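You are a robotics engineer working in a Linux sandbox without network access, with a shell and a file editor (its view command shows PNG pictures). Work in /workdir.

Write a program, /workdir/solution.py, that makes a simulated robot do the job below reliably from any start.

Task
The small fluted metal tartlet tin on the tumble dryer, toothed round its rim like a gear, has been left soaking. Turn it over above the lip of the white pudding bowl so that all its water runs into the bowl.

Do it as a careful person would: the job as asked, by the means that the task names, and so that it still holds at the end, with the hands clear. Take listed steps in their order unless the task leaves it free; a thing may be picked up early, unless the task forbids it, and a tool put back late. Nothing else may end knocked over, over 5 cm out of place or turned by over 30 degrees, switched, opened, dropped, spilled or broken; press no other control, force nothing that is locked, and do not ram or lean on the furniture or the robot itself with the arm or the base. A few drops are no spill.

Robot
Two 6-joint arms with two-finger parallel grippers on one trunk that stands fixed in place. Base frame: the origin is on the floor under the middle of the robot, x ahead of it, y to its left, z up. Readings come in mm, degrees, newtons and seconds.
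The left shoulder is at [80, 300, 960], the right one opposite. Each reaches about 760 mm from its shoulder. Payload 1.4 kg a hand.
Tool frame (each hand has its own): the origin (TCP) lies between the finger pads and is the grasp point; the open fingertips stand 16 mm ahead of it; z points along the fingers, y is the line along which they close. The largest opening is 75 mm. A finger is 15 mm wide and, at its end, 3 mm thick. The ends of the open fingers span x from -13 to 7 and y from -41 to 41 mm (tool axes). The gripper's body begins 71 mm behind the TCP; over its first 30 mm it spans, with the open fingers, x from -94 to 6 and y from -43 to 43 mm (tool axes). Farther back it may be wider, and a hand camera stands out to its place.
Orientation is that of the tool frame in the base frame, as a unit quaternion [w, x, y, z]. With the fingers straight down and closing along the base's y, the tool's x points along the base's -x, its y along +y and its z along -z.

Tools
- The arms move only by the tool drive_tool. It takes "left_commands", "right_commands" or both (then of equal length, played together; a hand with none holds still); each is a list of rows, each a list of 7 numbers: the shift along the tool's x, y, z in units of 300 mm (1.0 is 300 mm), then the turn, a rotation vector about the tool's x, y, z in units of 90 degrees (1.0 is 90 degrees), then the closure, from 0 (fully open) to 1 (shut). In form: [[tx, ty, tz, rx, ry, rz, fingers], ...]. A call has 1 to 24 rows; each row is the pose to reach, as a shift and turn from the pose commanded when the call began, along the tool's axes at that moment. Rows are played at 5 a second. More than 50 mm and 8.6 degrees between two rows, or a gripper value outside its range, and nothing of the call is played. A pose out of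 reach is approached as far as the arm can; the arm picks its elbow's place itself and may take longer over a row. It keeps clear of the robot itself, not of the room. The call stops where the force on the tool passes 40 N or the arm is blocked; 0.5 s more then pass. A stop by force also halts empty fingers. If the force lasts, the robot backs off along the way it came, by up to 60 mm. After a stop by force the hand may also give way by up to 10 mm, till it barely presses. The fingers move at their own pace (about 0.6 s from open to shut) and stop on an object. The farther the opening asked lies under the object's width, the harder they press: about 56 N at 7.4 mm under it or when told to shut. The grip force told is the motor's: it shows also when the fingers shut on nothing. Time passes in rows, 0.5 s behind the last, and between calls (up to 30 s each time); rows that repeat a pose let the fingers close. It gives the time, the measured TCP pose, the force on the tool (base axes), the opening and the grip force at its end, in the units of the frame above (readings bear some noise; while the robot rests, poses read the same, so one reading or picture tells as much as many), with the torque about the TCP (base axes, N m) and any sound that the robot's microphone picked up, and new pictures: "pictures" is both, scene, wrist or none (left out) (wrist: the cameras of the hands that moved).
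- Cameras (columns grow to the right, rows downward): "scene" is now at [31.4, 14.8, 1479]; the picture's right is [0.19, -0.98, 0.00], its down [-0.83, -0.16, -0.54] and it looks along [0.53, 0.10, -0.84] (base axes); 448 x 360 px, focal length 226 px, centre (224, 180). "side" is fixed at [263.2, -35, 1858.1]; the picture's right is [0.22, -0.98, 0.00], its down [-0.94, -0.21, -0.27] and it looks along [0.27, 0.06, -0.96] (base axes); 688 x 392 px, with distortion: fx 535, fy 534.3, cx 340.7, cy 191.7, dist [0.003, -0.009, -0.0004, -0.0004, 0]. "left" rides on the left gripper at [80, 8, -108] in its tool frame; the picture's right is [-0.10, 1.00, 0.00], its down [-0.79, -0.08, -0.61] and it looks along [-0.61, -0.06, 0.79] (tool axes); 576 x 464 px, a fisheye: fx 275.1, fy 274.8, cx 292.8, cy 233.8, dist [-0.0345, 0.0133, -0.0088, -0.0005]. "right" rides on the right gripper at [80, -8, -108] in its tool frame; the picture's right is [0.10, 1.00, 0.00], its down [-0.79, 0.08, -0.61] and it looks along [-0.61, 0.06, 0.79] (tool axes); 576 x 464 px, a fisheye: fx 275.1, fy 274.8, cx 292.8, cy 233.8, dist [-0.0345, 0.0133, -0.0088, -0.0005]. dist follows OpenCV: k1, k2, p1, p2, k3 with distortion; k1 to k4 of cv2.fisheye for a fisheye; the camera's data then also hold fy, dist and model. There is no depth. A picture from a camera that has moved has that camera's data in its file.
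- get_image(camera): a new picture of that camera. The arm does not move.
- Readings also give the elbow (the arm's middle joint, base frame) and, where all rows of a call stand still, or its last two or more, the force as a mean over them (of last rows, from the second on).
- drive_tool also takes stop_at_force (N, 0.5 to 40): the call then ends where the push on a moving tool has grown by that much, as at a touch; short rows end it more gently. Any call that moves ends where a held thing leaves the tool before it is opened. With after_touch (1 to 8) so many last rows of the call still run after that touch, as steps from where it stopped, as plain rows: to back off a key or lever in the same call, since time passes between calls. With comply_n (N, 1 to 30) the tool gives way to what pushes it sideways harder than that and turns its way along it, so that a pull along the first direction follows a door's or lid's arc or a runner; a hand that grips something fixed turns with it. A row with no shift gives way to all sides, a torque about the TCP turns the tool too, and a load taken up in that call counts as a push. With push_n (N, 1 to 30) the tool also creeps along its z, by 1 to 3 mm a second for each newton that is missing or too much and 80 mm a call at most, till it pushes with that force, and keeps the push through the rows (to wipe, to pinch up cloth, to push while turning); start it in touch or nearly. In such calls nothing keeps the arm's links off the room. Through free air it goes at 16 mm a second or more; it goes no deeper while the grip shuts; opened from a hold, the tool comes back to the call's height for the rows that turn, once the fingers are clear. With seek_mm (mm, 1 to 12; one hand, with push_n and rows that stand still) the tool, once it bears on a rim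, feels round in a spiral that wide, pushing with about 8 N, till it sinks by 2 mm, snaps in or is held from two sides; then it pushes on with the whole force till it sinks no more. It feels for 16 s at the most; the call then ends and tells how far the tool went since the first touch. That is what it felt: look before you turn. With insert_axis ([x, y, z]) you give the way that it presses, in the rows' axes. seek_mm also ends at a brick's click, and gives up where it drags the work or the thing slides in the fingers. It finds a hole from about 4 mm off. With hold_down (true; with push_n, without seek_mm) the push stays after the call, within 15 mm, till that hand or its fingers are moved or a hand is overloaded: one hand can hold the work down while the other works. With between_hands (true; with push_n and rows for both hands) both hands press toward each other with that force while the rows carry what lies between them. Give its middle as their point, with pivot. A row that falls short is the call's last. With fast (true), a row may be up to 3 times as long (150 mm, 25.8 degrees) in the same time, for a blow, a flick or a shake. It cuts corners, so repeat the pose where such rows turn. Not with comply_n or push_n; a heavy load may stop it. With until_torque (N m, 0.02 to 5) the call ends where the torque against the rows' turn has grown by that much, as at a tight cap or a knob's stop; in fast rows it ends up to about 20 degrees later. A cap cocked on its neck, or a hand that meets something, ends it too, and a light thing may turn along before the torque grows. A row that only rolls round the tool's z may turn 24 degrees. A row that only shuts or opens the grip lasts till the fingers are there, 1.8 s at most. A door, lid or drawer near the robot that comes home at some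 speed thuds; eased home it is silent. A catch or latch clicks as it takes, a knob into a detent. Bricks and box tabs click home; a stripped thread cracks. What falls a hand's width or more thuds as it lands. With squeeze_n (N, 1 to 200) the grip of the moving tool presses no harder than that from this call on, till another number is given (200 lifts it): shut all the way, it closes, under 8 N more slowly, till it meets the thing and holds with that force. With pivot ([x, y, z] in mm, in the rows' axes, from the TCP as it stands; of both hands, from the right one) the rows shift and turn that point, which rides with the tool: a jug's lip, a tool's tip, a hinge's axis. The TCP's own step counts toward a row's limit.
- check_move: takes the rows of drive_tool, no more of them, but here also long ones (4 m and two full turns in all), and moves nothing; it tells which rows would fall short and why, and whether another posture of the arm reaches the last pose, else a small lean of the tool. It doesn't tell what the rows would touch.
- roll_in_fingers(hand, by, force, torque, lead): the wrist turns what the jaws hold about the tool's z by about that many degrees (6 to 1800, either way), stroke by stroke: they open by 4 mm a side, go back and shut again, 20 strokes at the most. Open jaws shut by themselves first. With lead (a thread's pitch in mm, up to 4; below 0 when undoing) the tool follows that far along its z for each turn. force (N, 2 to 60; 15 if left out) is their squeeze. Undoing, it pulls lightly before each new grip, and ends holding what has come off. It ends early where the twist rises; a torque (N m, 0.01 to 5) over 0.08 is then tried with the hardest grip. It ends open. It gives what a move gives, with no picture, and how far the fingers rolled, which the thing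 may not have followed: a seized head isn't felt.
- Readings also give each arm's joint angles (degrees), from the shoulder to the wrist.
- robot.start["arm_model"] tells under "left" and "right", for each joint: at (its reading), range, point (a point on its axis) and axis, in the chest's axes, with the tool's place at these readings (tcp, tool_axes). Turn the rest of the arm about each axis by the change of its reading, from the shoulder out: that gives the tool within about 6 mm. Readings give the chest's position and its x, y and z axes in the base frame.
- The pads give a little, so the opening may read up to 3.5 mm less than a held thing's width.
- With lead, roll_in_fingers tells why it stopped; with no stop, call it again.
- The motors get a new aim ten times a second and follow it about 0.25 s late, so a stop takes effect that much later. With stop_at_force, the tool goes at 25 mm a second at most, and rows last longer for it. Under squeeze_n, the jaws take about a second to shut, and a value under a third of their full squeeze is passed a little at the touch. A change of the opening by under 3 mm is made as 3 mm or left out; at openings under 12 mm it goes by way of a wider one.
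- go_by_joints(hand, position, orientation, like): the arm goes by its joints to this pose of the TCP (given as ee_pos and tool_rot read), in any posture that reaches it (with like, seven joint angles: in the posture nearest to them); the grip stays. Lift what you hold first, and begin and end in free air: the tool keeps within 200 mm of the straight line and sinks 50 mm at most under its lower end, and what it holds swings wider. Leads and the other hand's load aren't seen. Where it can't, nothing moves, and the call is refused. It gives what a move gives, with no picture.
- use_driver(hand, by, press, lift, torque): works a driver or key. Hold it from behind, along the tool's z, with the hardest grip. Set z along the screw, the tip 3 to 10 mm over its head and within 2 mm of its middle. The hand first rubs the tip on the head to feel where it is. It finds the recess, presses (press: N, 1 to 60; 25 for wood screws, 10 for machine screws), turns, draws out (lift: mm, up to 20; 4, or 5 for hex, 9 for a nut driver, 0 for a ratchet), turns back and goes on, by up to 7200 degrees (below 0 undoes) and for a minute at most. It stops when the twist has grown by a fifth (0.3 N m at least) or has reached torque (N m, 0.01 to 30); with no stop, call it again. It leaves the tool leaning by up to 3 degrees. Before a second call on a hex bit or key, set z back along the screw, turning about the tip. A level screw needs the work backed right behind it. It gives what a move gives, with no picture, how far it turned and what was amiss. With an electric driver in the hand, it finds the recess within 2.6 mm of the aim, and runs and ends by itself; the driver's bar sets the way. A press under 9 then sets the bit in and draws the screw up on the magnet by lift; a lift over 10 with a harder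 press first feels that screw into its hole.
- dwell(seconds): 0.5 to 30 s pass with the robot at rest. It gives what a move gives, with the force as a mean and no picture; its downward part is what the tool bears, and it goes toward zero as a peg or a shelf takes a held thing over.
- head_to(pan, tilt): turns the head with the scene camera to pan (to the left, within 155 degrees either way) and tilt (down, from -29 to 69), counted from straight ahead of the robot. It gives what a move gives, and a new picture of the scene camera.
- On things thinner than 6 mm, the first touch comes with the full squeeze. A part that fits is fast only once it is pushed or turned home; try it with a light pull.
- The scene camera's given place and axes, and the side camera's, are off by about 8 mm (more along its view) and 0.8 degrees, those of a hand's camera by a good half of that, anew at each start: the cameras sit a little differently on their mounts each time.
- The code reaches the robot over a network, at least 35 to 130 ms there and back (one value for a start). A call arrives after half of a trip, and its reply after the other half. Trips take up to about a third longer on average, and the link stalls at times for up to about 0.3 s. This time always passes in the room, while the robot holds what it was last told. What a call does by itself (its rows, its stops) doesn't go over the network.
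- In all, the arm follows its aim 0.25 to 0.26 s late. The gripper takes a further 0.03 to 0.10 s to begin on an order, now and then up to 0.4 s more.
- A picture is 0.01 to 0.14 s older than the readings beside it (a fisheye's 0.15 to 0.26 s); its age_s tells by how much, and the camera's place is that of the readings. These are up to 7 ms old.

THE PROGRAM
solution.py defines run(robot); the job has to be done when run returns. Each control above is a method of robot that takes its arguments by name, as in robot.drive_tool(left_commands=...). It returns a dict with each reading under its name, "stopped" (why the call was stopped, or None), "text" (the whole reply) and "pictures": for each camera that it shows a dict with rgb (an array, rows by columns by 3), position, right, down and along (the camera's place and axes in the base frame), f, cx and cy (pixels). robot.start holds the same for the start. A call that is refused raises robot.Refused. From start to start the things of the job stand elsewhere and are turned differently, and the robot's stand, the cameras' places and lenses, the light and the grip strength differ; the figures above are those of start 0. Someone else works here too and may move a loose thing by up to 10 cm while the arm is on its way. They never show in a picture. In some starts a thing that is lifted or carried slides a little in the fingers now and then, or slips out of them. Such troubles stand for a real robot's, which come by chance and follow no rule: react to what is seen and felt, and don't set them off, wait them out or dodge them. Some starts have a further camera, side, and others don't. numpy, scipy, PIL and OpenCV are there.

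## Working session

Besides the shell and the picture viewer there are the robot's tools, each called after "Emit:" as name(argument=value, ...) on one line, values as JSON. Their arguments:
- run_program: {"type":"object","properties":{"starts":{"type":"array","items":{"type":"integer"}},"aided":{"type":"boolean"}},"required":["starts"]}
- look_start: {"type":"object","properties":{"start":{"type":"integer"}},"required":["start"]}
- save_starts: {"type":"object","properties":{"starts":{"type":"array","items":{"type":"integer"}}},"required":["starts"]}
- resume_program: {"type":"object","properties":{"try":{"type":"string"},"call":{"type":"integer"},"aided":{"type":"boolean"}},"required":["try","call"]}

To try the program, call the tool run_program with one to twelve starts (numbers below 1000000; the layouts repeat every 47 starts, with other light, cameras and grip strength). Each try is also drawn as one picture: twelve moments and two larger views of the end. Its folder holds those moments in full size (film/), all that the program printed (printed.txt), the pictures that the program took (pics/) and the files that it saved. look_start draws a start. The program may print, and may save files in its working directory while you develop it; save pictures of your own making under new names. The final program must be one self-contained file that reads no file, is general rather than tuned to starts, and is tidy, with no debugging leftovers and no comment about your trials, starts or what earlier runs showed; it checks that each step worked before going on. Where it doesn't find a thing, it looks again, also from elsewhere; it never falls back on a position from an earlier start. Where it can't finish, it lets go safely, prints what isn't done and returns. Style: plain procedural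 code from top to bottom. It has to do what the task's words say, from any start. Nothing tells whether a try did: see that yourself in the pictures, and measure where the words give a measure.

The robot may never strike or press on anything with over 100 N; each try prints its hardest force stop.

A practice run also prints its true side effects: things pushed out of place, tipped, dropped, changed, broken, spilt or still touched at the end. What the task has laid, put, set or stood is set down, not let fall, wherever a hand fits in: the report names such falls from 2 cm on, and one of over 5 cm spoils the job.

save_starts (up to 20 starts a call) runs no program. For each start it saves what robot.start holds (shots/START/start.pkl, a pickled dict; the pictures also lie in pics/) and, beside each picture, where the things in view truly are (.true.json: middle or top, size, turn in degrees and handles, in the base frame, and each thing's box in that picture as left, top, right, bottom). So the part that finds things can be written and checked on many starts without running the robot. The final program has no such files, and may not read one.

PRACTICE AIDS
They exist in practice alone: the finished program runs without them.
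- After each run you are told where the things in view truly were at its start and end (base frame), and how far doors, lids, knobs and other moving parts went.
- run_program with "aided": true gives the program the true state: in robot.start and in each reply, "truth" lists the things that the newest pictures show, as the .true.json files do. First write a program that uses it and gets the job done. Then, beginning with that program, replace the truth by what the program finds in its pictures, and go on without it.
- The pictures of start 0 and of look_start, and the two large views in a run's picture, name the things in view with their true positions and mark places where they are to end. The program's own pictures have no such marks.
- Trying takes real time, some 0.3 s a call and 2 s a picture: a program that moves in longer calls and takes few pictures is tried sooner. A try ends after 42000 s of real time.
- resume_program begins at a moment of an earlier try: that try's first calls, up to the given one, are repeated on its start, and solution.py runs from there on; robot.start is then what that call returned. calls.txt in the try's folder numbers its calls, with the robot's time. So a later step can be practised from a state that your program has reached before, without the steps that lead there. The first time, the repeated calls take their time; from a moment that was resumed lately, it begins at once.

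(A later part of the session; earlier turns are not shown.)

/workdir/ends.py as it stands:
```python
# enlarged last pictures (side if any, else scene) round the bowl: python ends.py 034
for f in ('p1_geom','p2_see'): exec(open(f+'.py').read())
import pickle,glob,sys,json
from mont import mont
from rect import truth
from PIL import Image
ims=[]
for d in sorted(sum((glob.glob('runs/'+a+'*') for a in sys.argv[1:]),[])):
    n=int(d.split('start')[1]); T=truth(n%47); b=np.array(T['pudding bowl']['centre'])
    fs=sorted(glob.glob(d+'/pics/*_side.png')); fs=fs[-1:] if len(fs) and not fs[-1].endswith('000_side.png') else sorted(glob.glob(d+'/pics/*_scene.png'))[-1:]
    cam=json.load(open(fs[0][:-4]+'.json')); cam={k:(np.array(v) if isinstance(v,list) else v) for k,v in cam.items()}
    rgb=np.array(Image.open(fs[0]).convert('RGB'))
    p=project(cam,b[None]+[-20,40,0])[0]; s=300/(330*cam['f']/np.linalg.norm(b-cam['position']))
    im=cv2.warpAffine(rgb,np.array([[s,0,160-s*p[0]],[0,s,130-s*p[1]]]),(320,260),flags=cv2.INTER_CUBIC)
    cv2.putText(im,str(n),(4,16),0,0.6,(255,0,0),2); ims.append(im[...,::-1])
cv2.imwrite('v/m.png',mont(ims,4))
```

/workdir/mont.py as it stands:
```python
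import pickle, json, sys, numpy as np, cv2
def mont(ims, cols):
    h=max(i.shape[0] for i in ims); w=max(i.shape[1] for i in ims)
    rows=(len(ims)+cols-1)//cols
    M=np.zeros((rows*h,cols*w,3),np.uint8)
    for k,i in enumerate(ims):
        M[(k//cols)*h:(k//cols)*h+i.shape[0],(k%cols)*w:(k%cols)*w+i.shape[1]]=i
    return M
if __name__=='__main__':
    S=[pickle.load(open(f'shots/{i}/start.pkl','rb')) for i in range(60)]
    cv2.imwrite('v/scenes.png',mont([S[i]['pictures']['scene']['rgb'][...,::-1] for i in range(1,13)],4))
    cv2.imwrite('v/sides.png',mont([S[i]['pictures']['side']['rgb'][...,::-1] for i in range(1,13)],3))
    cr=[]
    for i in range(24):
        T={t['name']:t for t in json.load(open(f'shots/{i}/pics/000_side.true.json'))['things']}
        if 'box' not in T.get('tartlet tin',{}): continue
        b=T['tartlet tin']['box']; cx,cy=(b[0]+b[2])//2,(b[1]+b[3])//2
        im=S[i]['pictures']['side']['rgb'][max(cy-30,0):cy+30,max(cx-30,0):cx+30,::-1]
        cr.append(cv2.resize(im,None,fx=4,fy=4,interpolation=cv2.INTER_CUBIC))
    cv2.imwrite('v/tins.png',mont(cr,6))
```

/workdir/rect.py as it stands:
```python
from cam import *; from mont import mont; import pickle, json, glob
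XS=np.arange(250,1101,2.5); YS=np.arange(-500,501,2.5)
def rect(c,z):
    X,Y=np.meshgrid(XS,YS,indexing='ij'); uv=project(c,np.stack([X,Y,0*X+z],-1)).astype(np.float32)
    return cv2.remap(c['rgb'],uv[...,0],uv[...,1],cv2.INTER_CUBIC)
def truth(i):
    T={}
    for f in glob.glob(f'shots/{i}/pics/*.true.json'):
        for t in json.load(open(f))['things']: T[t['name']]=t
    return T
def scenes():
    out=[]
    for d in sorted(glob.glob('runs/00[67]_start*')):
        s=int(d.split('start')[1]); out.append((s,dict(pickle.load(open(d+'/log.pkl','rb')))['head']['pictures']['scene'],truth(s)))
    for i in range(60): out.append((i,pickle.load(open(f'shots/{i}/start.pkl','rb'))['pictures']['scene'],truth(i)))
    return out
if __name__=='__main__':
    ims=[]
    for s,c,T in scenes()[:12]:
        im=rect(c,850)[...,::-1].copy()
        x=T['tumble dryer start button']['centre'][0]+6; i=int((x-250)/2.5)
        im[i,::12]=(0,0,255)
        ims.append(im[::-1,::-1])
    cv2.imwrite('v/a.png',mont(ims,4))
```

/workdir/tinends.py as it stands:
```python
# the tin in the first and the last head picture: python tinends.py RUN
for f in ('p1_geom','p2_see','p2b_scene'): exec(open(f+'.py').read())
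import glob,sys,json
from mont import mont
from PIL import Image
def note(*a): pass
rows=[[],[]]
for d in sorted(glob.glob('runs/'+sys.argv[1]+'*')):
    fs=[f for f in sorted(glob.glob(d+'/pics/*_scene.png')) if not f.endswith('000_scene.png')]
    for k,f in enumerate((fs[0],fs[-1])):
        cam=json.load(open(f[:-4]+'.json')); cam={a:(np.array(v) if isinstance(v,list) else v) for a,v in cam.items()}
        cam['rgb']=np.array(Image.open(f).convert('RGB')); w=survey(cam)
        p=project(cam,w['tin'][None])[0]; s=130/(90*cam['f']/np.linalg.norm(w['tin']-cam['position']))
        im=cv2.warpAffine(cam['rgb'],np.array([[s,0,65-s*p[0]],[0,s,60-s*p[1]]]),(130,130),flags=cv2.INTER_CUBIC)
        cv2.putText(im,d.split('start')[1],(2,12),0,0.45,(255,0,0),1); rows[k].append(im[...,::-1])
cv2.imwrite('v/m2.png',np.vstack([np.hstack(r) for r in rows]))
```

Emit:
run_program(starts=[248,250,258,260,266,269,270,272,273,275,277,279])

```text
start 248: the program ran to its end; ended at 123 s after 89 calls; force stops 0; side effects: none; picture: runs/051_start248/film.png
truly, at the start (base frame, mm): tartlet tin middle [525.0, 76.0, 863.0], turned 65.0 degrees; pudding bowl middle [703.0, -21.0, 880.0], turned -26.0 degrees; tumble dryer start button middle [394.0, -285.0, 760.0], slid to -0.0 (shut 0.0, open 2.0); washing machine start button middle [414.0, 345.0, 760.0], slid to -0.0 (shut 0.0, open 2.0); tumble dryer power button middle [394.0, -180.0, 760.0], slid to -0.0 (shut 0.0, open 2.0); tumble dryer water tank middle [468.0, 158.0, 768.0], slid to 0.0 (shut 0.0, open 200.0); washing machine power button middle [414.0, 450.0, 760.0], slid to -0.0 (shut 0.0, open 2.0); tumble dryer program dial middle [386.0, -25.0, 776.0], turned to -0.0 degrees (shut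 0.0, open 315.0); sock middle [669.0, 448.0, 855.0], its own corners (two of the hem, then the upper outer ends) [[526.0, 577.0, 859.0], [603.0, 386.0, 852.0], [850.0, 363.0, 853.0], [849.0, 443.0, 855.0]], the middle of its top edge [621.0, 468.0, 852.0], 100% lying open; washing machine program dial middle [406.0, 605.0, 776.0], turned to -0.0 degrees (shut 0.0, open 315.0); egg cup middle [792.0, 150.0, 877.0], turned -180.0 degrees
truly, at the end (base frame, mm): tartlet tin middle [531.0, 80.0, 863.0], turned 67.0 degrees; pudding bowl middle [703.0, -21.0, 880.0], turned -26.0 degrees; washing machine power button middle [414.0, 450.0, 760.0], slid to -0.0 (shut 0.0, open 2.0); washing machine start button middle [414.0, 345.0, 760.0], slid to -0.0 (shut 0.0, open 2.0); tumble dryer start button middle [394.0, -285.0, 760.0], slid to -0.0 (shut 0.0, open 2.0); washing machine program dial middle [406.0, 605.0, 776.0], turned to -0.0 degrees (shut 0.0, open 315.0); sock middle [669.0, 448.0, 855.0], its own corners (two of the hem, then the upper outer ends) [[526.0, 577.0, 859.0], [603.0, 386.0, 852.0], [850.0, 363.0, 853.0], [849.0, 443.0, 855.0]], the middle of its top edge [621.0, 468.0, 852.0], 100% lying open; tumble dryer power button middle [394.0, -180.0, 760.0], slid to -0.0 (shut 0.0, open 2.0); tumble dryer water tank middle [468.0, 158.0, 768.0], slid to 0.0 (shut 0.0, open 200.0)
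truly, parts that move: tumble dryer start button slides from 0 (shut) to 2 (open) mm: -0 at the start, -0 to -0 on the way, -0 at the end; washing machine start button slides from 0 (shut) to 2 (open) mm: -0 at the start, -0 to -0 on the way, -0 at the end; tumble dryer power button slides from 0 (shut) to 2 (open) mm: -0 at the start, -0 to -0 on the way, -0 at the end; tumble dryer water tank slides from 0 (shut) to 200 (open) mm: 0 at the start, 0 to 0 on the way, 0 at the end; washing machine power button slides from 0 (shut) to 2 (open) mm: -0 at the start, -0 to -0 on the way, -0 at the end; tumble dryer program dial turns from 0 (shut) to 315 (open) degrees: -0 at the start, -0 to -0 on the way, -0 at the end; washing machine program dial turns from 0 (shut) to 315 (open) degrees: -0 at the start, -0 to -0 on the way, -0 at the end
Done: the water is in the bowl, and the empty tin stands on the dryer.

start 250: the program ran to its end; ended at 224 s after 168 calls; force stops 0; side effects: none; picture: runs/051_start250/film.png
truly, at the start (base frame, mm): tartlet tin middle [634.0, 141.0, 863.0], turned 104.0 degrees; pudding bowl middle [731.0, -83.0, 880.0], turned -115.0 degrees; tumble dryer start button middle [344.0, -235.0, 760.0], slid to -0.0 (shut 0.0, open 2.0); tumble dryer water tank middle [418.0, 208.0, 768.0], slid to 0.0 (shut 0.0, open 200.0); washing machine start button middle [364.0, 395.0, 760.0], slid to -0.0 (shut 0.0, open 2.0); tumble dryer power button middle [344.0, -130.0, 760.0], slid to -0.0 (shut 0.0, open 2.0); washing machine power button middle [364.0, 500.0, 760.0], slid to -0.0 (shut 0.0, open 2.0); sock middle [619.0, 498.0, 855.0], its own corners (two of the hem, then the upper outer ends) [[476.0, 627.0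, 859.0], [553.0, 436.0, 852.0], [800.0, 413.0, 853.0], [799.0, 493.0, 855.0]], the middle of its top edge [571.0, 518.0, 852.0], 100% lying open; tumble dryer program dial middle [336.0, 25.0, 776.0], turned to -0.0 degrees (shut 0.0, open 315.0); egg cup middle [747.0, 200.0, 877.0], turned -180.0 degrees; washing machine program dial middle [356.0, 655.0, 776.0], turned to -0.0 degrees (shut 0.0, open 315.0)
truly, at the end (base frame, mm): tartlet tin middle [403.0, 160.0, 863.0], turned 87.0 degrees; pudding bowl middle [731.0, -83.0, 880.0], turned -115.0 degrees; sock middle [619.0, 498.0, 855.0], its own corners (two of the hem, then the upper outer ends) [[476.0, 627.0, 859.0], [553.0, 436.0, 852.0], [800.0, 413.0, 853.0], [799.0, 493.0, 855.0]], the middle of its top edge [571.0, 518.0, 852.0], 100% lying open; tumble dryer water tank middle [418.0, 208.0, 768.0], slid to 0.0 (shut 0.0, open 200.0); washing machine program dial middle [356.0, 655.0, 776.0], turned to -0.0 degrees (shut 0.0, open 315.0); egg cup middle [747.0, 200.0, 877.0], turned -180.0 degrees
truly, parts that move: tumble dryer start button slides from 0 (shut) to 2 (open) mm: -0 at the start, -0 to -0 on the way, -0 at the end; tumble dryer water tank slides from 0 (shut) to 200 (open) mm: 0 at the start, 0 to 0 on the way, 0 at the end; washing machine start button slides from 0 (shut) to 2 (open) mm: -0 at the start, -0 to -0 on the way, -0 at the end; tumble dryer power button slides from 0 (shut) to 2 (open) mm: -0 at the start, -0 to -0 on the way, -0 at the end; washing machine power button slides from 0 (shut) to 2 (open) mm: -0 at the start, -0 to -0 on the way, -0 at the end; tumble dryer program dial turns from 0 (shut) to 315 (open) degrees: -0 at the start, -0 to -0 on the way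, -0 at the end; washing machine program dial turns from 0 (shut) to 315 (open) degrees: -0 at the start, -0 to -0 on the way, -0 at the end; tumble dryer door turns from 0 (shut) to 130 (open) degrees: 0 at the start, 0 to 0 on the way, 0 at the end
Done: the water is in the bowl, and the empty tin stands on the dryer.

start 258: the program ran to its end; ended at 155 s after 111 calls; force stops 0; side effects: none; picture: runs/051_start258/film.png
truly, at the start (base frame, mm): tartlet tin middle [679.0, 115.0, 863.0], turned -67.0 degrees; pudding bowl middle [630.0, -110.0, 880.0], turned 85.0 degrees; tumble dryer start button middle [444.0, -335.0, 760.0], slid to -0.0 (shut 0.0, open 2.0); washing machine start button middle [464.0, 295.0, 760.0], slid to -0.0 (shut 0.0, open 2.0); tumble dryer power button middle [444.0, -230.0, 760.0], slid to -0.0 (shut 0.0, open 2.0); washing machine power button middle [464.0, 400.0, 760.0], slid to -0.0 (shut 0.0, open 2.0); tumble dryer program dial middle [436.0, -75.0, 776.0], turned to -0.0 degrees (shut 0.0, open 315.0); tumble dryer water tank middle [518.0, 108.0, 768.0], slid to 0.0 (shut 0.0, open 200.0); washing machine program dial middle [456.0, 555.0, 776.0], turned to -0.0 degrees (shut 0.0, open 315.0); sock middle [719.0, 398.0, 855.0], its own corners (two of the hem, then the upper outer ends) [[576.0, 527.0, 859.0], [653.0, 336.0, 852.0], [900.0, 313.0, 853.0], [899.0, 393.0, 855.0]], the middle of its top edge [671.0, 418.0, 852.0], 100% lying open
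truly, at the end (base frame, mm): tartlet tin middle [673.0, 112.0, 863.0], turned -75.0 degrees; pudding bowl middle [630.0, -110.0, 880.0], turned 85.0 degrees; tumble dryer start button middle [444.0, -335.0, 760.0], slid to -0.0 (shut 0.0, open 2.0); tumble dryer power button middle [444.0, -230.0, 760.0], slid to -0.0 (shut 0.0, open 2.0); washing machine program dial middle [456.0, 555.0, 776.0], turned to -0.0 degrees (shut 0.0, open 315.0); sock middle [719.0, 398.0, 855.0], its own corners (two of the hem, then the upper outer ends) [[576.0, 527.0, 859.0], [653.0, 336.0, 852.0], [900.0, 313.0, 853.0], [899.0, 393.0, 855.0]], the middle of its top edge [671.0, 418.0, 852.0], 100% lying open; tumble dryer program dial middle [436.0, -75.0, 776.0], turned to -0.0 degrees (shut 0.0, open 315.0); tumble dryer water tank middle [518.0, 108.0, 768.0], slid to 0.0 (shut 0.0, open 200.0)
truly, parts that move: tumble dryer start button slides from 0 (shut) to 2 (open) mm: -0 at the start, -0 to -0 on the way, -0 at the end; washing machine start button slides from 0 (shut) to 2 (open) mm: -0 at the start, -0 to -0 on the way, -0 at the end; tumble dryer power button slides from 0 (shut) to 2 (open) mm: -0 at the start, -0 to -0 on the way, -0 at the end; washing machine power button slides from 0 (shut) to 2 (open) mm: -0 at the start, -0 to -0 on the way, -0 at the end; tumble dryer program dial turns from 0 (shut) to 315 (open) degrees: -0 at the start, -0 to -0 on the way, -0 at the end; tumble dryer water tank slides from 0 (shut) to 200 (open) mm: 0 at the start, 0 to 0 on the way, 0 at the end; washing machine program dial turns from 0 (shut) to 315 (open) degrees: -0 at the start, -0 to -0 on the way, -0 at the end
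Done: the water is in the bowl, and the empty tin stands on the dryer.

start 260: the program ran to its end; ended at 252 s after 186 calls; force stops 0; side effects: none; picture: runs/051_start260/film.png
truly, at the start (base frame, mm): tartlet tin middle [642.0, 158.0, 863.0], turned -111.0 degrees; pudding bowl middle [675.0, -246.0, 880.0], turned 95.0 degrees; washing machine start button middle [414.0, 295.0, 760.0], slid to -0.0 (shut 0.0, open 2.0); tumble dryer start button middle [394.0, -335.0, 760.0], slid to -0.0 (shut 0.0, open 2.0); tumble dryer power button middle [394.0, -230.0, 760.0], slid to -0.0 (shut 0.0, open 2.0); washing machine power button middle [414.0, 400.0, 760.0], slid to -0.0 (shut 0.0, open 2.0); tumble dryer water tank middle [468.0, 108.0, 768.0], slid to 0.0 (shut 0.0, open 200.0); tumble dryer program dial middle [386.0, -75.0, 776.0], turned to -0.0 degrees (shut 0.0, open 315.0); washing machine program dial middle [406.0, 555.0, 776.0], turned to -0.0 degrees (shut 0.0, open 315.0); sock middle [669.0, 398.0, 855.0], its own corners (two of the hem, then the upper outer ends) [[526.0, 527.0, 859.0], [603.0, 336.0, 852.0], [850.0, 313.0, 853.0], [849.0, 393.0, 855.0]], the middle of its top edge [621.0, 418.0, 852.0], 100% lying open
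truly, at the end (base frame, mm): tartlet tin middle [515.0, 127.0, 863.0], turned -112.0 degrees; pudding bowl middle [675.0, -246.0, 880.0], turned 95.0 degrees; tumble dryer start button middle [394.0, -335.0, 760.0], slid to -0.0 (shut 0.0, open 2.0); washing machine program dial middle [406.0, 555.0, 776.0], turned to -0.0 degrees (shut 0.0, open 315.0); tumble dryer power button middle [394.0, -230.0, 760.0], slid to -0.0 (shut 0.0, open 2.0); sock middle [669.0, 398.0, 855.0], its own corners (two of the hem, then the upper outer ends) [[526.0, 527.0, 859.0], [603.0, 336.0, 852.0], [850.0, 313.0, 853.0], [849.0, 393.0, 855.0]], the middle of its top edge [621.0, 418.0, 852.0], 100% lying open; tumble dryer water tank middle [468.0, 108.0, 768.0], slid to 0.0 (shut 0.0, open 200.0); tumble dryer program dial middle [386.0, -75.0, 776.0], turned to -0.0 degrees (shut 0.0, open 315.0); sock middle [669.0, 668.0, 855.0], its own corners (two of the hem, then the upper outer ends) [[526.0, 797.0, 859.0], [603.0, 606.0, 852.0], [850.0, 583.0, 853.0], [849.0, 663.0, 855.0]], the middle of its top edge [621.0, 688.0, 852.0], 100% lying open
truly, parts that move: washing machine start button slides from 0 (shut) to 2 (open) mm: -0 at the start, -0 to -0 on the way, -0 at the end; tumble dryer start button slides from 0 (shut) to 2 (open) mm: -0 at the start, -0 to -0 on the way, -0 at the end; tumble dryer power button slides from 0 (shut) to 2 (open) mm: -0 at the start, -0 to -0 on the way, -0 at the end; washing machine power button slides from 0 (shut) to 2 (open) mm: -0 at the start, -0 to -0 on the way, -0 at the end; tumble dryer water tank slides from 0 (shut) to 200 (open) mm: 0 at the start, 0 to 0 on the way, 0 at the end; tumble dryer program dial turns from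 0 (shut) to 315 (open) degrees: -0 at the start, -0 to -0 on the way, -0 at the end; washing machine program dial turns from 0 (shut) to 315 (open) degrees: -0 at the start, -0 to -0 on the way, -0 at the end
Trouble: the tin isn't where it was seen
Done: the water is in the bowl, and the empty tin stands on the dryer.

start 266: the program ran to its end; ended at 139 s after 106 calls; force stops 0; side effects: none; picture: runs/051_start266/film.png
truly, at the start (base frame, mm): tartlet tin middle [669.0, 179.0, 863.0], turned 25.0 degrees; pudding bowl middle [563.0, -143.0, 880.0], turned -106.0 degrees; tumble dryer start button middle [444.0, -235.0, 760.0], slid to -0.0 (shut 0.0, open 2.0); washing machine start button middle [464.0, 395.0, 760.0], slid to -0.0 (shut 0.0, open 2.0); tumble dryer water tank middle [518.0, 208.0, 768.0], slid to 0.0 (shut 0.0, open 200.0); tumble dryer power button middle [444.0, -130.0, 760.0], slid to -0.0 (shut 0.0, open 2.0); washing machine power button middle [464.0, 500.0, 760.0], slid to -0.0 (shut 0.0, open 2.0); tumble dryer program dial middle [436.0, 25.0, 776.0], turned to -0.0 degrees (shut 0.0, open 315.0); washing machine program dial middle [456.0, 655.0, 776.0], turned to -0.0 degrees (shut 0.0, open 315.0); sock middle [719.0, 498.0, 855.0], its own corners (two of the hem, then the upper outer ends) [[576.0, 627.0, 859.0], [653.0, 436.0, 852.0], [900.0, 413.0, 853.0], [899.0, 493.0, 855.0]], the middle of its top edge [671.0, 518.0, 852.0], 100% lying open; egg cup middle [807.0, 200.0, 877.0], turned -180.0 degrees
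truly, at the end (base frame, mm): tartlet tin middle [660.0, 185.0, 863.0], turned 18.0 degrees; pudding bowl middle [563.0, -143.0, 880.0], turned -106.0 degrees; washing machine power button middle [464.0, 500.0, 760.0], slid to -0.0 (shut 0.0, open 2.0); tumble dryer start button middle [444.0, -235.0, 760.0], slid to -0.0 (shut 0.0, open 2.0); tumble dryer water tank middle [518.0, 208.0, 768.0], slid to 0.0 (shut 0.0, open 200.0); washing machine program dial middle [456.0, 655.0, 776.0], turned to -0.0 degrees (shut 0.0, open 315.0); sock middle [719.0, 498.0, 855.0], its own corners (two of the hem, then the upper outer ends) [[576.0, 627.0, 859.0], [653.0, 436.0, 852.0], [900.0, 413.0, 853.0], [899.0, 493.0, 855.0]], the middle of its top edge [671.0, 518.0, 852.0], 100% lying open; tumble dryer power button middle [444.0, -130.0, 760.0], slid to -0.0 (shut 0.0, open 2.0)
truly, parts that move: tumble dryer start button slides from 0 (shut) to 2 (open) mm: -0 at the start, -0 to -0 on the way, -0 at the end; washing machine start button slides from 0 (shut) to 2 (open) mm: -0 at the start, -0 to -0 on the way, -0 at the end; tumble dryer water tank slides from 0 (shut) to 200 (open) mm: 0 at the start, 0 to 0 on the way, 0 at the end; tumble dryer power button slides from 0 (shut) to 2 (open) mm: -0 at the start, -0 to -0 on the way, -0 at the end; washing machine power button slides from 0 (shut) to 2 (open) mm: -0 at the start, -0 to -0 on the way, -0 at the end; tumble dryer program dial turns from 0 (shut) to 315 (open) degrees: -0 at the start, -0 to -0 on the way, -0 at the end; washing machine program dial turns from 0 (shut) to 315 (open) degrees: -0 at the start, -0 to -0 on the way, -0 at the end
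Done: the water is in the bowl, and the empty tin stands on the dryer.

start 269: the program ran to its end; ended at 182 s after 138 calls; force stops 0; side effects: none; picture: runs/051_start269/film.png
truly, at the start (base frame, mm): tartlet tin middle [640.0, -37.0, 863.0], turned 154.0 degrees; pudding bowl middle [766.0, -232.0, 880.0], turned -80.0 degrees; tumble dryer start button middle [444.0, -335.0, 760.0], slid to -0.0 (shut 0.0, open 2.0); washing machine start button middle [464.0, 295.0, 760.0], slid to -0.0 (shut 0.0, open 2.0); tumble dryer power button middle [444.0, -230.0, 760.0], slid to -0.0 (shut 0.0, open 2.0); washing machine power button middle [464.0, 400.0, 760.0], slid to -0.0 (shut 0.0, open 2.0); tumble dryer program dial middle [436.0, -75.0, 776.0], turned to -0.0 degrees (shut 0.0, open 315.0); tumble dryer water tank middle [518.0, 108.0, 768.0], slid to 0.0 (shut 0.0, open 200.0); washing machine program dial middle [456.0, 555.0, 776.0], turned to -0.0 degrees (shut 0.0, open 315.0); sock middle [719.0, 398.0, 855.0], its own corners (two of the hem, then the upper outer ends) [[576.0, 527.0, 859.0], [653.0, 336.0, 852.0], [900.0, 313.0, 853.0], [899.0, 393.0, 855.0]], the middle of its top edge [671.0, 418.0, 852.0], 100% lying open
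truly, at the end (base frame, mm): tartlet tin middle [646.0, -35.0, 863.0], turned 168.0 degrees; pudding bowl middle [766.0, -232.0, 880.0], turned -80.0 degrees; washing machine power button middle [464.0, 400.0, 760.0], slid to -0.0 (shut 0.0, open 2.0); tumble dryer start button middle [444.0, -335.0, 760.0], slid to -0.0 (shut 0.0, open 2.0); washing machine start button middle [464.0, 295.0, 760.0], slid to -0.0 (shut 0.0, open 2.0); washing machine program dial middle [456.0, 555.0, 776.0], turned to -0.0 degrees (shut 0.0, open 315.0); tumble dryer power button middle [444.0, -230.0, 760.0], slid to -0.0 (shut 0.0, open 2.0); sock middle [719.0, 398.0, 855.0], its own corners (two of the hem, then the upper outer ends) [[576.0, 527.0, 859.0], [653.0, 336.0, 852.0], [900.0, 313.0, 853.0], [899.0, 393.0, 855.0]], the middle of its top edge [671.0, 418.0, 852.0], 100% lying open; tumble dryer water tank middle [518.0, 108.0, 768.0], slid to 0.0 (shut 0.0, open 200.0); tumble dryer program dial middle [436.0, -75.0, 776.0], turned to -0.0 degrees (shut 0.0, open 315.0)
truly, parts that move: tumble dryer start button slides from 0 (shut) to 2 (open) mm: -0 at the start, -0 to -0 on the way, -0 at the end; washing machine start button slides from 0 (shut) to 2 (open) mm: -0 at the start, -0 to -0 on the way, -0 at the end; tumble dryer power button slides from 0 (shut) to 2 (open) mm: -0 at the start, -0 to -0 on the way, -0 at the end; washing machine power button slides from 0 (shut) to 2 (open) mm: -0 at the start, -0 to -0 on the way, -0 at the end; tumble dryer program dial turns from 0 (shut) to 315 (open) degrees: -0 at the start, -0 to -0 on the way, -0 at the end; tumble dryer water tank slides from 0 (shut) to 200 (open) mm: 0 at the start, 0 to 0 on the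 way, 0 at the end; washing machine program dial turns from 0 (shut) to 315 (open) degrees: -0 at the start, -0 to -0 on the way, -0 at the end; tumble dryer drum turns from 0 (shut) to 120 (open) degrees: -0 at the start, -0 to -0 on the way, -0 at the end
Done: the water is in the bowl, and the empty tin stands on the dryer.

start 270: the program ran to its end; ended at 141 s after 104 calls; force stops 0; side effects: none; picture: runs/051_start270/film.png
truly, at the start (base frame, mm): tartlet tin middle [651.0, 211.0, 863.0], turned 127.0 degrees; pudding bowl middle [711.0, -2.0, 880.0], turned 90.0 degrees; tumble dryer start button middle [444.0, -285.0, 760.0], slid to -0.0 (shut 0.0, open 2.0); washing machine start button middle [464.0, 345.0, 760.0], slid to -0.0 (shut 0.0, open 2.0); tumble dryer power button middle [444.0, -180.0, 760.0], slid to -0.0 (shut 0.0, open 2.0); washing machine power button middle [464.0, 450.0, 760.0], slid to -0.0 (shut 0.0, open 2.0); tumble dryer water tank middle [518.0, 158.0, 768.0], slid to 0.0 (shut 0.0, open 200.0); tumble dryer program dial middle [436.0, -25.0, 776.0], turned to -0.0 degrees (shut 0.0, open 315.0); washing machine program dial middle [456.0, 605.0, 776.0], turned to -0.0 degrees (shut 0.0, open 315.0); sock middle [719.0, 448.0, 855.0], its own corners (two of the hem, then the upper outer ends) [[576.0, 577.0, 859.0], [653.0, 386.0, 852.0], [900.0, 363.0, 853.0], [899.0, 443.0, 855.0]], the middle of its top edge [671.0, 468.0, 852.0], 100% lying open; egg cup middle [770.0, 241.0, 877.0], turned -180.0 degrees
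truly, at the end (base frame, mm): tartlet tin middle [661.0, 209.0, 863.0], turned 139.0 degrees; pudding bowl middle [711.0, -2.0, 880.0], turned 90.0 degrees; tumble dryer start button middle [444.0, -285.0, 760.0], slid to -0.0 (shut 0.0, open 2.0); washing machine program dial middle [456.0, 605.0, 776.0], turned to -0.0 degrees (shut 0.0, open 315.0); tumble dryer power button middle [444.0, -180.0, 760.0], slid to -0.0 (shut 0.0, open 2.0); sock middle [719.0, 448.0, 855.0], its own corners (two of the hem, then the upper outer ends) [[576.0, 577.0, 859.0], [653.0, 386.0, 852.0], [900.0, 363.0, 853.0], [899.0, 443.0, 855.0]], the middle of its top edge [671.0, 468.0, 852.0], 100% lying open; tumble dryer water tank middle [518.0, 158.0, 768.0], slid to 0.0 (shut 0.0, open 200.0)
truly, parts that move: tumble dryer start button slides from 0 (shut) to 2 (open) mm: -0 at the start, -0 to -0 on the way, -0 at the end; washing machine start button slides from 0 (shut) to 2 (open) mm: -0 at the start, -0 to -0 on the way, -0 at the end; tumble dryer power button slides from 0 (shut) to 2 (open) mm: -0 at the start, -0 to -0 on the way, -0 at the end; washing machine power button slides from 0 (shut) to 2 (open) mm: -0 at the start, -0 to -0 on the way, -0 at the end; tumble dryer water tank slides from 0 (shut) to 200 (open) mm: 0 at the start, 0 to 0 on the way, 0 at the end; tumble dryer program dial turns from 0 (shut) to 315 (open) degrees: -0 at the start, -0 to -0 on the way, -0 at the end; washing machine program dial turns from 0 (shut) to 315 (open) degrees: -0 at the start, -0 to -0 on the way, -0 at the end
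Trouble: the tin isn't where it was seen
Done: the water is in the bowl, and the empty tin stands on the dryer.

start 272: the program ran to its end; ended at 137 s after 101 calls; force stops 0; side effects: none; picture: runs/051_start272/film.png
truly, at the start (base frame, mm): tartlet tin middle [461.0, -85.0, 863.0], turned 69.0 degrees; pudding bowl middle [447.0, -259.0, 880.0], turned -74.0 degrees; washing machine start button middle [364.0, 295.0, 760.0], slid to -0.0 (shut 0.0, open 2.0); tumble dryer start button middle [344.0, -335.0, 760.0], slid to -0.0 (shut 0.0, open 2.0); tumble dryer power button middle [344.0, -230.0, 760.0], slid to -0.0 (shut 0.0, open 2.0); washing machine power button middle [364.0, 400.0, 760.0], slid to -0.0 (shut 0.0, open 2.0); tumble dryer water tank middle [418.0, 108.0, 768.0], slid to 0.0 (shut 0.0, open 200.0); sock middle [619.0, 398.0, 855.0], its own corners (two of the hem, then the upper outer ends) [[476.0, 527.0, 859.0], [553.0, 336.0, 852.0], [800.0, 313.0, 853.0], [799.0, 393.0, 855.0]], the middle of its top edge [571.0, 418.0, 852.0], 100% lying open; tumble dryer program dial middle [336.0, -75.0, 776.0], turned to -0.0 degrees (shut 0.0, open 315.0); washing machine program dial middle [356.0, 555.0, 776.0], turned to -0.0 degrees (shut 0.0, open 315.0); egg cup middle [670.0, -19.0, 877.0], turned -180.0 degrees; sock middle [619.0, 668.0, 855.0], its own corners (two of the hem, then the upper outer ends) [[476.0, 797.0, 859.0], [553.0, 606.0, 852.0], [800.0, 583.0, 853.0], [799.0, 663.0, 855.0]], the middle of its top edge [571.0, 688.0, 852.0], 100% lying open
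truly, at the end (base frame, mm): tartlet tin middle [469.0, -83.0, 863.0], turned 75.0 degrees; pudding bowl middle [447.0, -259.0, 880.0], turned -74.0 degrees; washing machine power button middle [364.0, 400.0, 760.0], slid to -0.0 (shut 0.0, open 2.0); sock middle [619.0, 398.0, 855.0], its own corners (two of the hem, then the upper outer ends) [[476.0, 527.0, 859.0], [553.0, 336.0, 852.0], [800.0, 313.0, 853.0], [799.0, 393.0, 855.0]], the middle of its top edge [571.0, 418.0, 852.0], 100% lying open; tumble dryer start button middle [344.0, -335.0, 760.0], slid to -0.0 (shut 0.0, open 2.0); washing machine start button middle [364.0, 295.0, 760.0], slid to -0.0 (shut 0.0, open 2.0); washing machine program dial middle [356.0, 555.0, 776.0], turned to -0.0 degrees (shut 0.0, open 315.0); tumble dryer power button middle [344.0, -230.0, 760.0], slid to -0.0 (shut 0.0, open 2.0); sock middle [619.0, 668.0, 855.0], its own corners (two of the hem, then the upper outer ends) [[476.0, 797.0, 859.0], [553.0, 606.0, 852.0], [800.0, 583.0, 853.0], [799.0, 663.0, 855.0]], the middle of its top edge [571.0, 688.0, 852.0], 100% lying open; tumble dryer water tank middle [418.0, 108.0, 768.0], slid to 0.0 (shut 0.0, open 200.0); tumble dryer program dial middle [336.0, -75.0, 776.0], turned to -0.0 degrees (shut 0.0, open 315.0); washing machine soap drawer middle [447.0, 736.0, 770.0], slid to 0.0 (shut 0.0, open 200.0)
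truly, parts that move: washing machine start button slides from 0 (shut) to 2 (open) mm: -0 at the start, -0 to -0 on the way, -0 at the end; tumble dryer start button slides from 0 (shut) to 2 (open) mm: -0 at the start, -0 to -0 on the way, -0 at the end; tumble dryer power button slides from 0 (shut) to 2 (open) mm: -0 at the start, -0 to -0 on the way, -0 at the end; washing machine power button slides from 0 (shut) to 2 (open) mm: -0 at the start, -0 to -0 on the way, -0 at the end; tumble dryer water tank slides from 0 (shut) to 200 (open) mm: 0 at the start, 0 to 0 on the way, 0 at the end; tumble dryer program dial turns from 0 (shut) to 315 (open) degrees: -0 at the start, -0 to -0 on the way, -0 at the end; washing machine program dial turns from 0 (shut) to 315 (open) degrees: -0 at the start, -0 to -0 on the way, -0 at the end; washing machine soap drawer slides from 0 (shut) to 200 (open) mm: 0 at the start, 0 to 0 on the way, 0 at the end
Done: the water is in the bowl, and the empty tin stands on the dryer.

start 273: the program ran to its end; ended at 113 s after 83 calls; force stops 0; side effects: none; picture: runs/051_start273/film.png
truly, at the start (base frame, mm): tartlet tin middle [441.0, 21.0, 863.0], turned -52.0 degrees; pudding bowl middle [739.0, -128.0, 880.0], turned -52.0 degrees; tumble dryer start button middle [394.0, -285.0, 760.0], slid to -0.0 (shut 0.0, open 2.0); washing machine start button middle [414.0, 345.0, 760.0], slid to -0.0 (shut 0.0, open 2.0); tumble dryer power button middle [394.0, -180.0, 760.0], slid to -0.0 (shut 0.0, open 2.0); washing machine power button middle [414.0, 450.0, 760.0], slid to -0.0 (shut 0.0, open 2.0); tumble dryer water tank middle [468.0, 158.0, 768.0], slid to 0.0 (shut 0.0, open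 200.0); tumble dryer program dial middle [386.0, -25.0, 776.0], turned to -0.0 degrees (shut 0.0, open 315.0); sock middle [669.0, 448.0, 855.0], its own corners (two of the hem, then the upper outer ends) [[526.0, 577.0, 859.0], [603.0, 386.0, 852.0], [850.0, 363.0, 853.0], [849.0, 443.0, 855.0]], the middle of its top edge [621.0, 468.0, 852.0], 100% lying open; washing machine program dial middle [406.0, 605.0, 776.0], turned to -0.0 degrees (shut 0.0, open 315.0); egg cup middle [762.0, 150.0, 877.0], turned -180.0 degrees
truly, at the end (base frame, mm): tartlet tin middle [445.0, 26.0, 863.0], turned -44.0 degrees; pudding bowl middle [739.0, -128.0, 880.0], turned -52.0 degrees; washing machine power button middle [414.0, 450.0, 760.0], slid to -0.0 (shut 0.0, open 2.0); tumble dryer start button middle [394.0, -285.0, 760.0], slid to -0.0 (shut 0.0, open 2.0); washing machine start button middle [414.0, 345.0, 760.0], slid to -0.0 (shut 0.0, open 2.0); washing machine program dial middle [406.0, 605.0, 776.0], turned to -0.0 degrees (shut 0.0, open 315.0); sock middle [669.0, 448.0, 855.0], its own corners (two of the hem, then the upper outer ends) [[526.0, 577.0, 859.0], [603.0, 386.0, 852.0], [850.0, 363.0, 853.0], [849.0, 443.0, 855.0]], the middle of its top edge [621.0, 468.0, 852.0], 100% lying open; tumble dryer power button middle [394.0, -180.0, 760.0], slid to -0.0 (shut 0.0, open 2.0); tumble dryer water tank middle [468.0, 158.0, 768.0], slid to 0.0 (shut 0.0, open 200.0)
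truly, parts that move: tumble dryer start button slides from 0 (shut) to 2 (open) mm: -0 at the start, -0 to -0 on the way, -0 at the end; washing machine start button slides from 0 (shut) to 2 (open) mm: -0 at the start, -0 to -0 on the way, -0 at the end; tumble dryer power button slides from 0 (shut) to 2 (open) mm: -0 at the start, -0 to -0 on the way, -0 at the end; washing machine power button slides from 0 (shut) to 2 (open) mm: -0 at the start, -0 to -0 on the way, -0 at the end; tumble dryer water tank slides from 0 (shut) to 200 (open) mm: 0 at the start, 0 to 0 on the way, 0 at the end; tumble dryer program dial turns from 0 (shut) to 315 (open) degrees: -0 at the start, -0 to -0 on the way, -0 at the end; washing machine program dial turns from 0 (shut) to 315 (open) degrees: -0 at the start, -0 to -0 on the way, -0 at the end; tumble dryer door turns from 0 (shut) to 130 (open) degrees: 0 at the start, 0 to 0 on the way, 0 at the end
Done: the water is in the bowl, and the empty tin stands on the dryer.

start 275: the program ran to its end; ended at 233 s after 167 calls; force stops 0; side effects: none; picture: runs/051_start275/film.png
truly, at the start (base frame, mm): tartlet tin middle [523.0, 147.0, 863.0], turned -128.0 degrees; pudding bowl middle [803.0, -117.0, 880.0], turned 178.0 degrees; tumble dryer start button middle [394.0, -285.0, 760.0], slid to -0.0 (shut 0.0, open 2.0); washing machine start button middle [414.0, 345.0, 760.0], slid to -0.0 (shut 0.0, open 2.0); tumble dryer power button middle [394.0, -180.0, 760.0], slid to -0.0 (shut 0.0, open 2.0); tumble dryer water tank middle [468.0, 158.0, 768.0], slid to 0.0 (shut 0.0, open 200.0); washing machine power button middle [414.0, 450.0, 760.0], slid to -0.0 (shut 0.0, open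 2.0); tumble dryer program dial middle [386.0, -25.0, 776.0], turned to -0.0 degrees (shut 0.0, open 315.0); sock middle [669.0, 448.0, 855.0], its own corners (two of the hem, then the upper outer ends) [[526.0, 577.0, 859.0], [603.0, 386.0, 852.0], [850.0, 363.0, 853.0], [849.0, 443.0, 855.0]], the middle of its top edge [621.0, 468.0, 852.0], 100% lying open; washing machine program dial middle [406.0, 605.0, 776.0], turned to -0.0 degrees (shut 0.0, open 315.0); egg cup middle [820.0, 150.0, 877.0], turned -180.0 degrees
truly, at the end (base frame, mm): tartlet tin middle [459.0, 145.0, 863.0], turned -125.0 degrees; pudding bowl middle [803.0, -117.0, 880.0], turned 178.0 degrees; tumble dryer start button middle [394.0, -285.0, 760.0], slid to -0.0 (shut 0.0, open 2.0); washing machine program dial middle [406.0, 605.0, 776.0], turned to -0.0 degrees (shut 0.0, open 315.0); sock middle [669.0, 448.0, 855.0], its own corners (two of the hem, then the upper outer ends) [[526.0, 577.0, 859.0], [603.0, 386.0, 852.0], [850.0, 363.0, 853.0], [849.0, 443.0, 855.0]], the middle of its top edge [621.0, 468.0, 852.0], 100% lying open; tumble dryer power button middle [394.0, -180.0, 760.0], slid to -0.0 (shut 0.0, open 2.0); tumble dryer water tank middle [468.0, 158.0, 768.0], slid to 0.0 (shut 0.0, open 200.0)
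truly, parts that move: tumble dryer start button slides from 0 (shut) to 2 (open) mm: -0 at the start, -0 to -0 on the way, -0 at the end; washing machine start button slides from 0 (shut) to 2 (open) mm: -0 at the start, -0 to -0 on the way, -0 at the end; tumble dryer power button slides from 0 (shut) to 2 (open) mm: -0 at the start, -0 to -0 on the way, -0 at the end; tumble dryer water tank slides from 0 (shut) to 200 (open) mm: 0 at the start, 0 to 0 on the way, 0 at the end; washing machine power button slides from 0 (shut) to 2 (open) mm: -0 at the start, -0 to -0 on the way, -0 at the end; tumble dryer program dial turns from 0 (shut) to 315 (open) degrees: -0 at the start, -0 to -0 on the way, -0 at the end; washing machine program dial turns from 0 (shut) to 315 (open) degrees: -0 at the start, -0 to -0 on the way, -0 at the end
Trouble: the tin isn't where it was seen
Done: the water is in the bowl, and the empty tin stands on the dryer.

start 277: the program ran to its end; ended at 219 s after 162 calls; force stops 0; side effects: none; picture: runs/051_start277/film.png
truly, at the start (base frame, mm): tartlet tin middle [739.0, 178.0, 863.0], turned 97.0 degrees; pudding bowl middle [745.0, -288.0, 880.0], turned -17.0 degrees; washing machine start button middle [414.0, 295.0, 760.0], slid to -0.0 (shut 0.0, open 2.0); tumble dryer start button middle [394.0, -335.0, 760.0], slid to -0.0 (shut 0.0, open 2.0); tumble dryer power button middle [394.0, -230.0, 760.0], slid to -0.0 (shut 0.0, open 2.0); washing machine power button middle [414.0, 400.0, 760.0], slid to -0.0 (shut 0.0, open 2.0); tumble dryer water tank middle [468.0, 108.0, 768.0], slid to 0.0 (shut 0.0, open 200.0); tumble dryer program dial middle [386.0, -75.0, 776.0], turned to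 -0.0 degrees (shut 0.0, open 315.0); washing machine program dial middle [406.0, 555.0, 776.0], turned to -0.0 degrees (shut 0.0, open 315.0); sock middle [669.0, 398.0, 855.0], its own corners (two of the hem, then the upper outer ends) [[526.0, 527.0, 859.0], [603.0, 336.0, 852.0], [850.0, 313.0, 853.0], [849.0, 393.0, 855.0]], the middle of its top edge [621.0, 418.0, 852.0], 100% lying open
truly, at the end (base frame, mm): tartlet tin middle [525.0, 113.0, 863.0], turned 129.0 degrees; pudding bowl middle [745.0, -288.0, 880.0], turned -17.0 degrees; tumble dryer start button middle [394.0, -335.0, 760.0], slid to -0.0 (shut 0.0, open 2.0); washing machine program dial middle [406.0, 555.0, 776.0], turned to -0.0 degrees (shut 0.0, open 315.0); sock middle [669.0, 398.0, 855.0], its own corners (two of the hem, then the upper outer ends) [[526.0, 527.0, 859.0], [603.0, 336.0, 852.0], [850.0, 313.0, 853.0], [849.0, 393.0, 855.0]], the middle of its top edge [621.0, 418.0, 852.0], 100% lying open; tumble dryer power button middle [394.0, -230.0, 760.0], slid to -0.0 (shut 0.0, open 2.0); tumble dryer water tank middle [468.0, 108.0, 768.0], slid to 0.0 (shut 0.0, open 200.0); tumble dryer program dial middle [386.0, -75.0, 776.0], turned to -0.0 degrees (shut 0.0, open 315.0); sock middle [669.0, 668.0, 855.0], its own corners (two of the hem, then the upper outer ends) [[526.0, 797.0, 859.0], [603.0, 606.0, 852.0], [850.0, 583.0, 853.0], [849.0, 663.0, 855.0]], the middle of its top edge [621.0, 688.0, 852.0], 100% lying open
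truly, parts that move: washing machine start button slides from 0 (shut) to 2 (open) mm: -0 at the start, -0 to -0 on the way, -0 at the end; tumble dryer start button slides from 0 (shut) to 2 (open) mm: -0 at the start, -0 to -0 on the way, -0 at the end; tumble dryer power button slides from 0 (shut) to 2 (open) mm: -0 at the start, -0 to -0 on the way, -0 at the end; washing machine power button slides from 0 (shut) to 2 (open) mm: -0 at the start, -0 to -0 on the way, -0 at the end; tumble dryer water tank slides from 0 (shut) to 200 (open) mm: 0 at the start, 0 to 0 on the way, 0 at the end; tumble dryer program dial turns from 0 (shut) to 315 (open) degrees: -0 at the start, -0 to -0 on the way, -0 at the end; washing machine program dial turns from 0 (shut) to 315 (open) degrees: -0 at the start, -0 to -0 on the way, -0 at the end; washing machine soap drawer slides from 0 (shut) to 200 (open) mm: 0 at the start, 0 to 0 on the way, 0 at the end
Done: the water is in the bowl, and the empty tin stands on the dryer.

start 279: the program ran to its end; ended at 139 s after 104 calls; force stops 0; side effects: none; picture: runs/051_start279/film.png
truly, at the start (base frame, mm): tartlet tin middle [630.0, 20.0, 863.0], turned -25.0 degrees; pudding bowl middle [523.0, -196.0, 880.0], turned 152.0 degrees; tumble dryer start button middle [394.0, -285.0, 760.0], slid to -0.0 (shut 0.0, open 2.0); washing machine start button middle [414.0, 345.0, 760.0], slid to -0.0 (shut 0.0, open 2.0); tumble dryer power button middle [394.0, -180.0, 760.0], slid to -0.0 (shut 0.0, open 2.0); tumble dryer water tank middle [468.0, 158.0, 768.0], slid to 0.0 (shut 0.0, open 200.0); washing machine power button middle [414.0, 450.0, 760.0], slid to -0.0 (shut 0.0, open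 2.0); tumble dryer program dial middle [386.0, -25.0, 776.0], turned to -0.0 degrees (shut 0.0, open 315.0); sock middle [669.0, 448.0, 855.0], its own corners (two of the hem, then the upper outer ends) [[526.0, 577.0, 859.0], [603.0, 386.0, 852.0], [850.0, 363.0, 853.0], [849.0, 443.0, 855.0]], the middle of its top edge [621.0, 468.0, 852.0], 100% lying open; washing machine program dial middle [406.0, 605.0, 776.0], turned to -0.0 degrees (shut 0.0, open 315.0); egg cup middle [720.0, 95.0, 877.0], turned -180.0 degrees
truly, at the end (base frame, mm): tartlet tin middle [631.0, 20.0, 863.0], turned -9.0 degrees; pudding bowl middle [523.0, -196.0, 880.0], turned 152.0 degrees; washing machine power button middle [414.0, 450.0, 760.0], slid to -0.0 (shut 0.0, open 2.0); washing machine start button middle [414.0, 345.0, 760.0], slid to -0.0 (shut 0.0, open 2.0); tumble dryer start button middle [394.0, -285.0, 760.0], slid to -0.0 (shut 0.0, open 2.0); washing machine program dial middle [406.0, 605.0, 776.0], turned to -0.0 degrees (shut 0.0, open 315.0); sock middle [669.0, 448.0, 855.0], its own corners (two of the hem, then the upper outer ends) [[526.0, 577.0, 859.0], [603.0, 386.0, 852.0], [850.0, 363.0, 853.0], [849.0, 443.0, 855.0]], the middle of its top edge [621.0, 468.0, 852.0], 100% lying open; tumble dryer power button middle [394.0, -180.0, 760.0], slid to -0.0 (shut 0.0, open 2.0); tumble dryer water tank middle [468.0, 158.0, 768.0], slid to 0.0 (shut 0.0, open 200.0)
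truly, parts that move: tumble dryer start button slides from 0 (shut) to 2 (open) mm: -0 at the start, -0 to -0 on the way, -0 at the end; washing machine start button slides from 0 (shut) to 2 (open) mm: -0 at the start, -0 to -0 on the way, -0 at the end; tumble dryer power button slides from 0 (shut) to 2 (open) mm: -0 at the start, -0 to -0 on the way, -0 at the end; tumble dryer water tank slides from 0 (shut) to 200 (open) mm: 0 at the start, 0 to 0 on the way, 0 at the end; washing machine power button slides from 0 (shut) to 2 (open) mm: -0 at the start, -0 to -0 on the way, -0 at the end; tumble dryer program dial turns from 0 (shut) to 315 (open) degrees: -0 at the start, -0 to -0 on the way, -0 at the end; washing machine program dial turns from 0 (shut) to 315 (open) degrees: -0 at the start, -0 to -0 on the way, -0 at the end; tumble dryer drum turns from 0 (shut) to 120 (open) degrees: -0 at the start, -0 to -0 on the way, -0 at the end
Done: the water is in the bowl, and the empty tin stands on the dryer.
```

```bash
cd /workdir; python ends.py 051; python tinends.py 051; python - <<'EOF'
import cv2,numpy as np
a=cv2.imread('/workdir/v/m.png'); b=cv2.imread('/workdir/v/m2.png'); b=cv2.resize(b,(a.shape[1],int(b.shape[0]*a.shape[1]/b.shape[1])),interpolation=cv2.INTER_AREA)
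cv2.imwrite('/workdir/v/m.png',np.vstack([a,b]))
EOF
cmp solution.py old5/solution_final_050.py && echo same
```

```text
same
```

View /workdir/v/m.png

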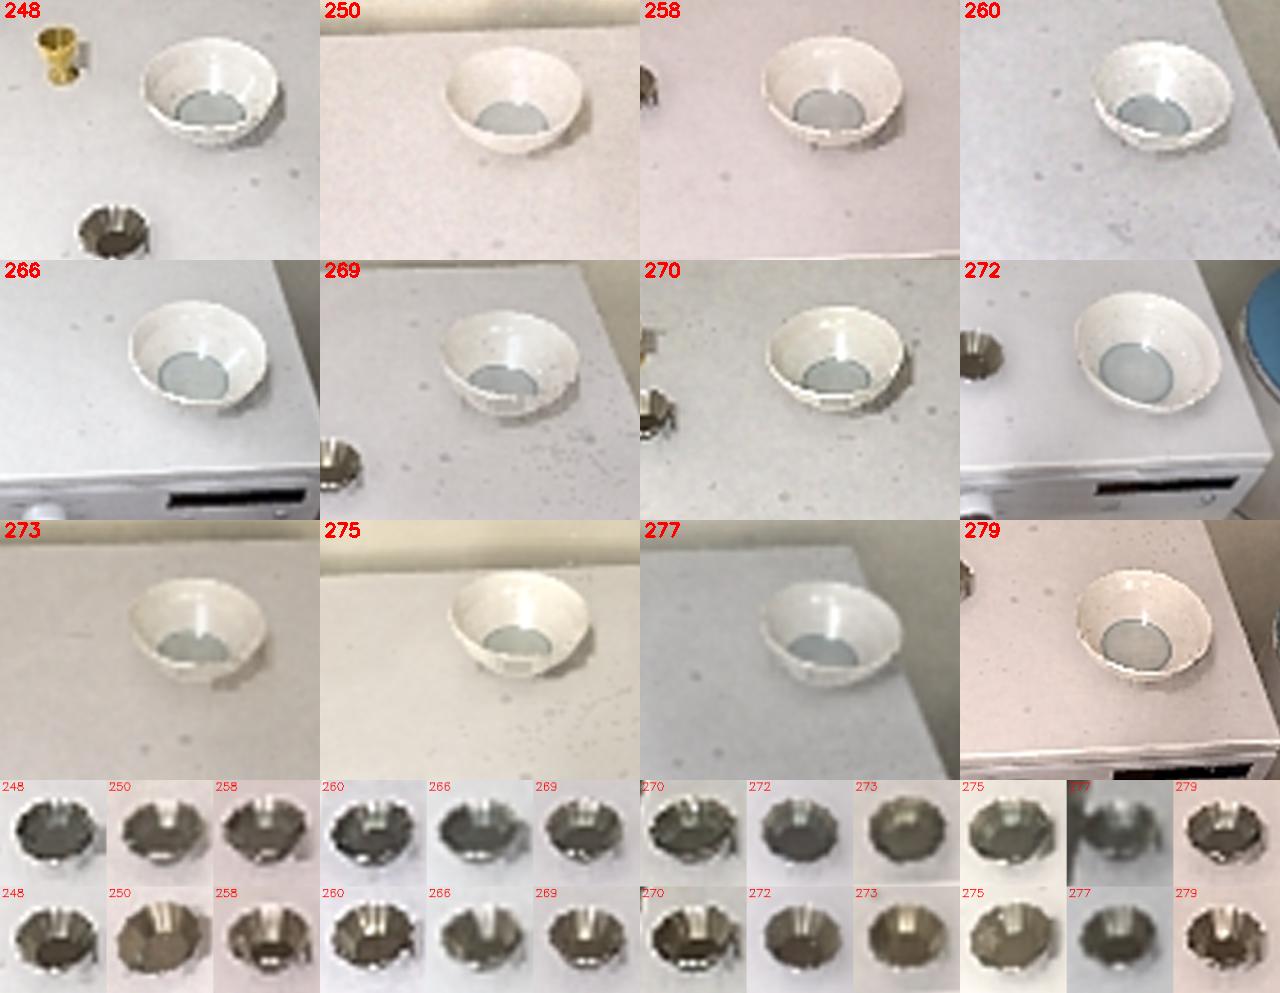

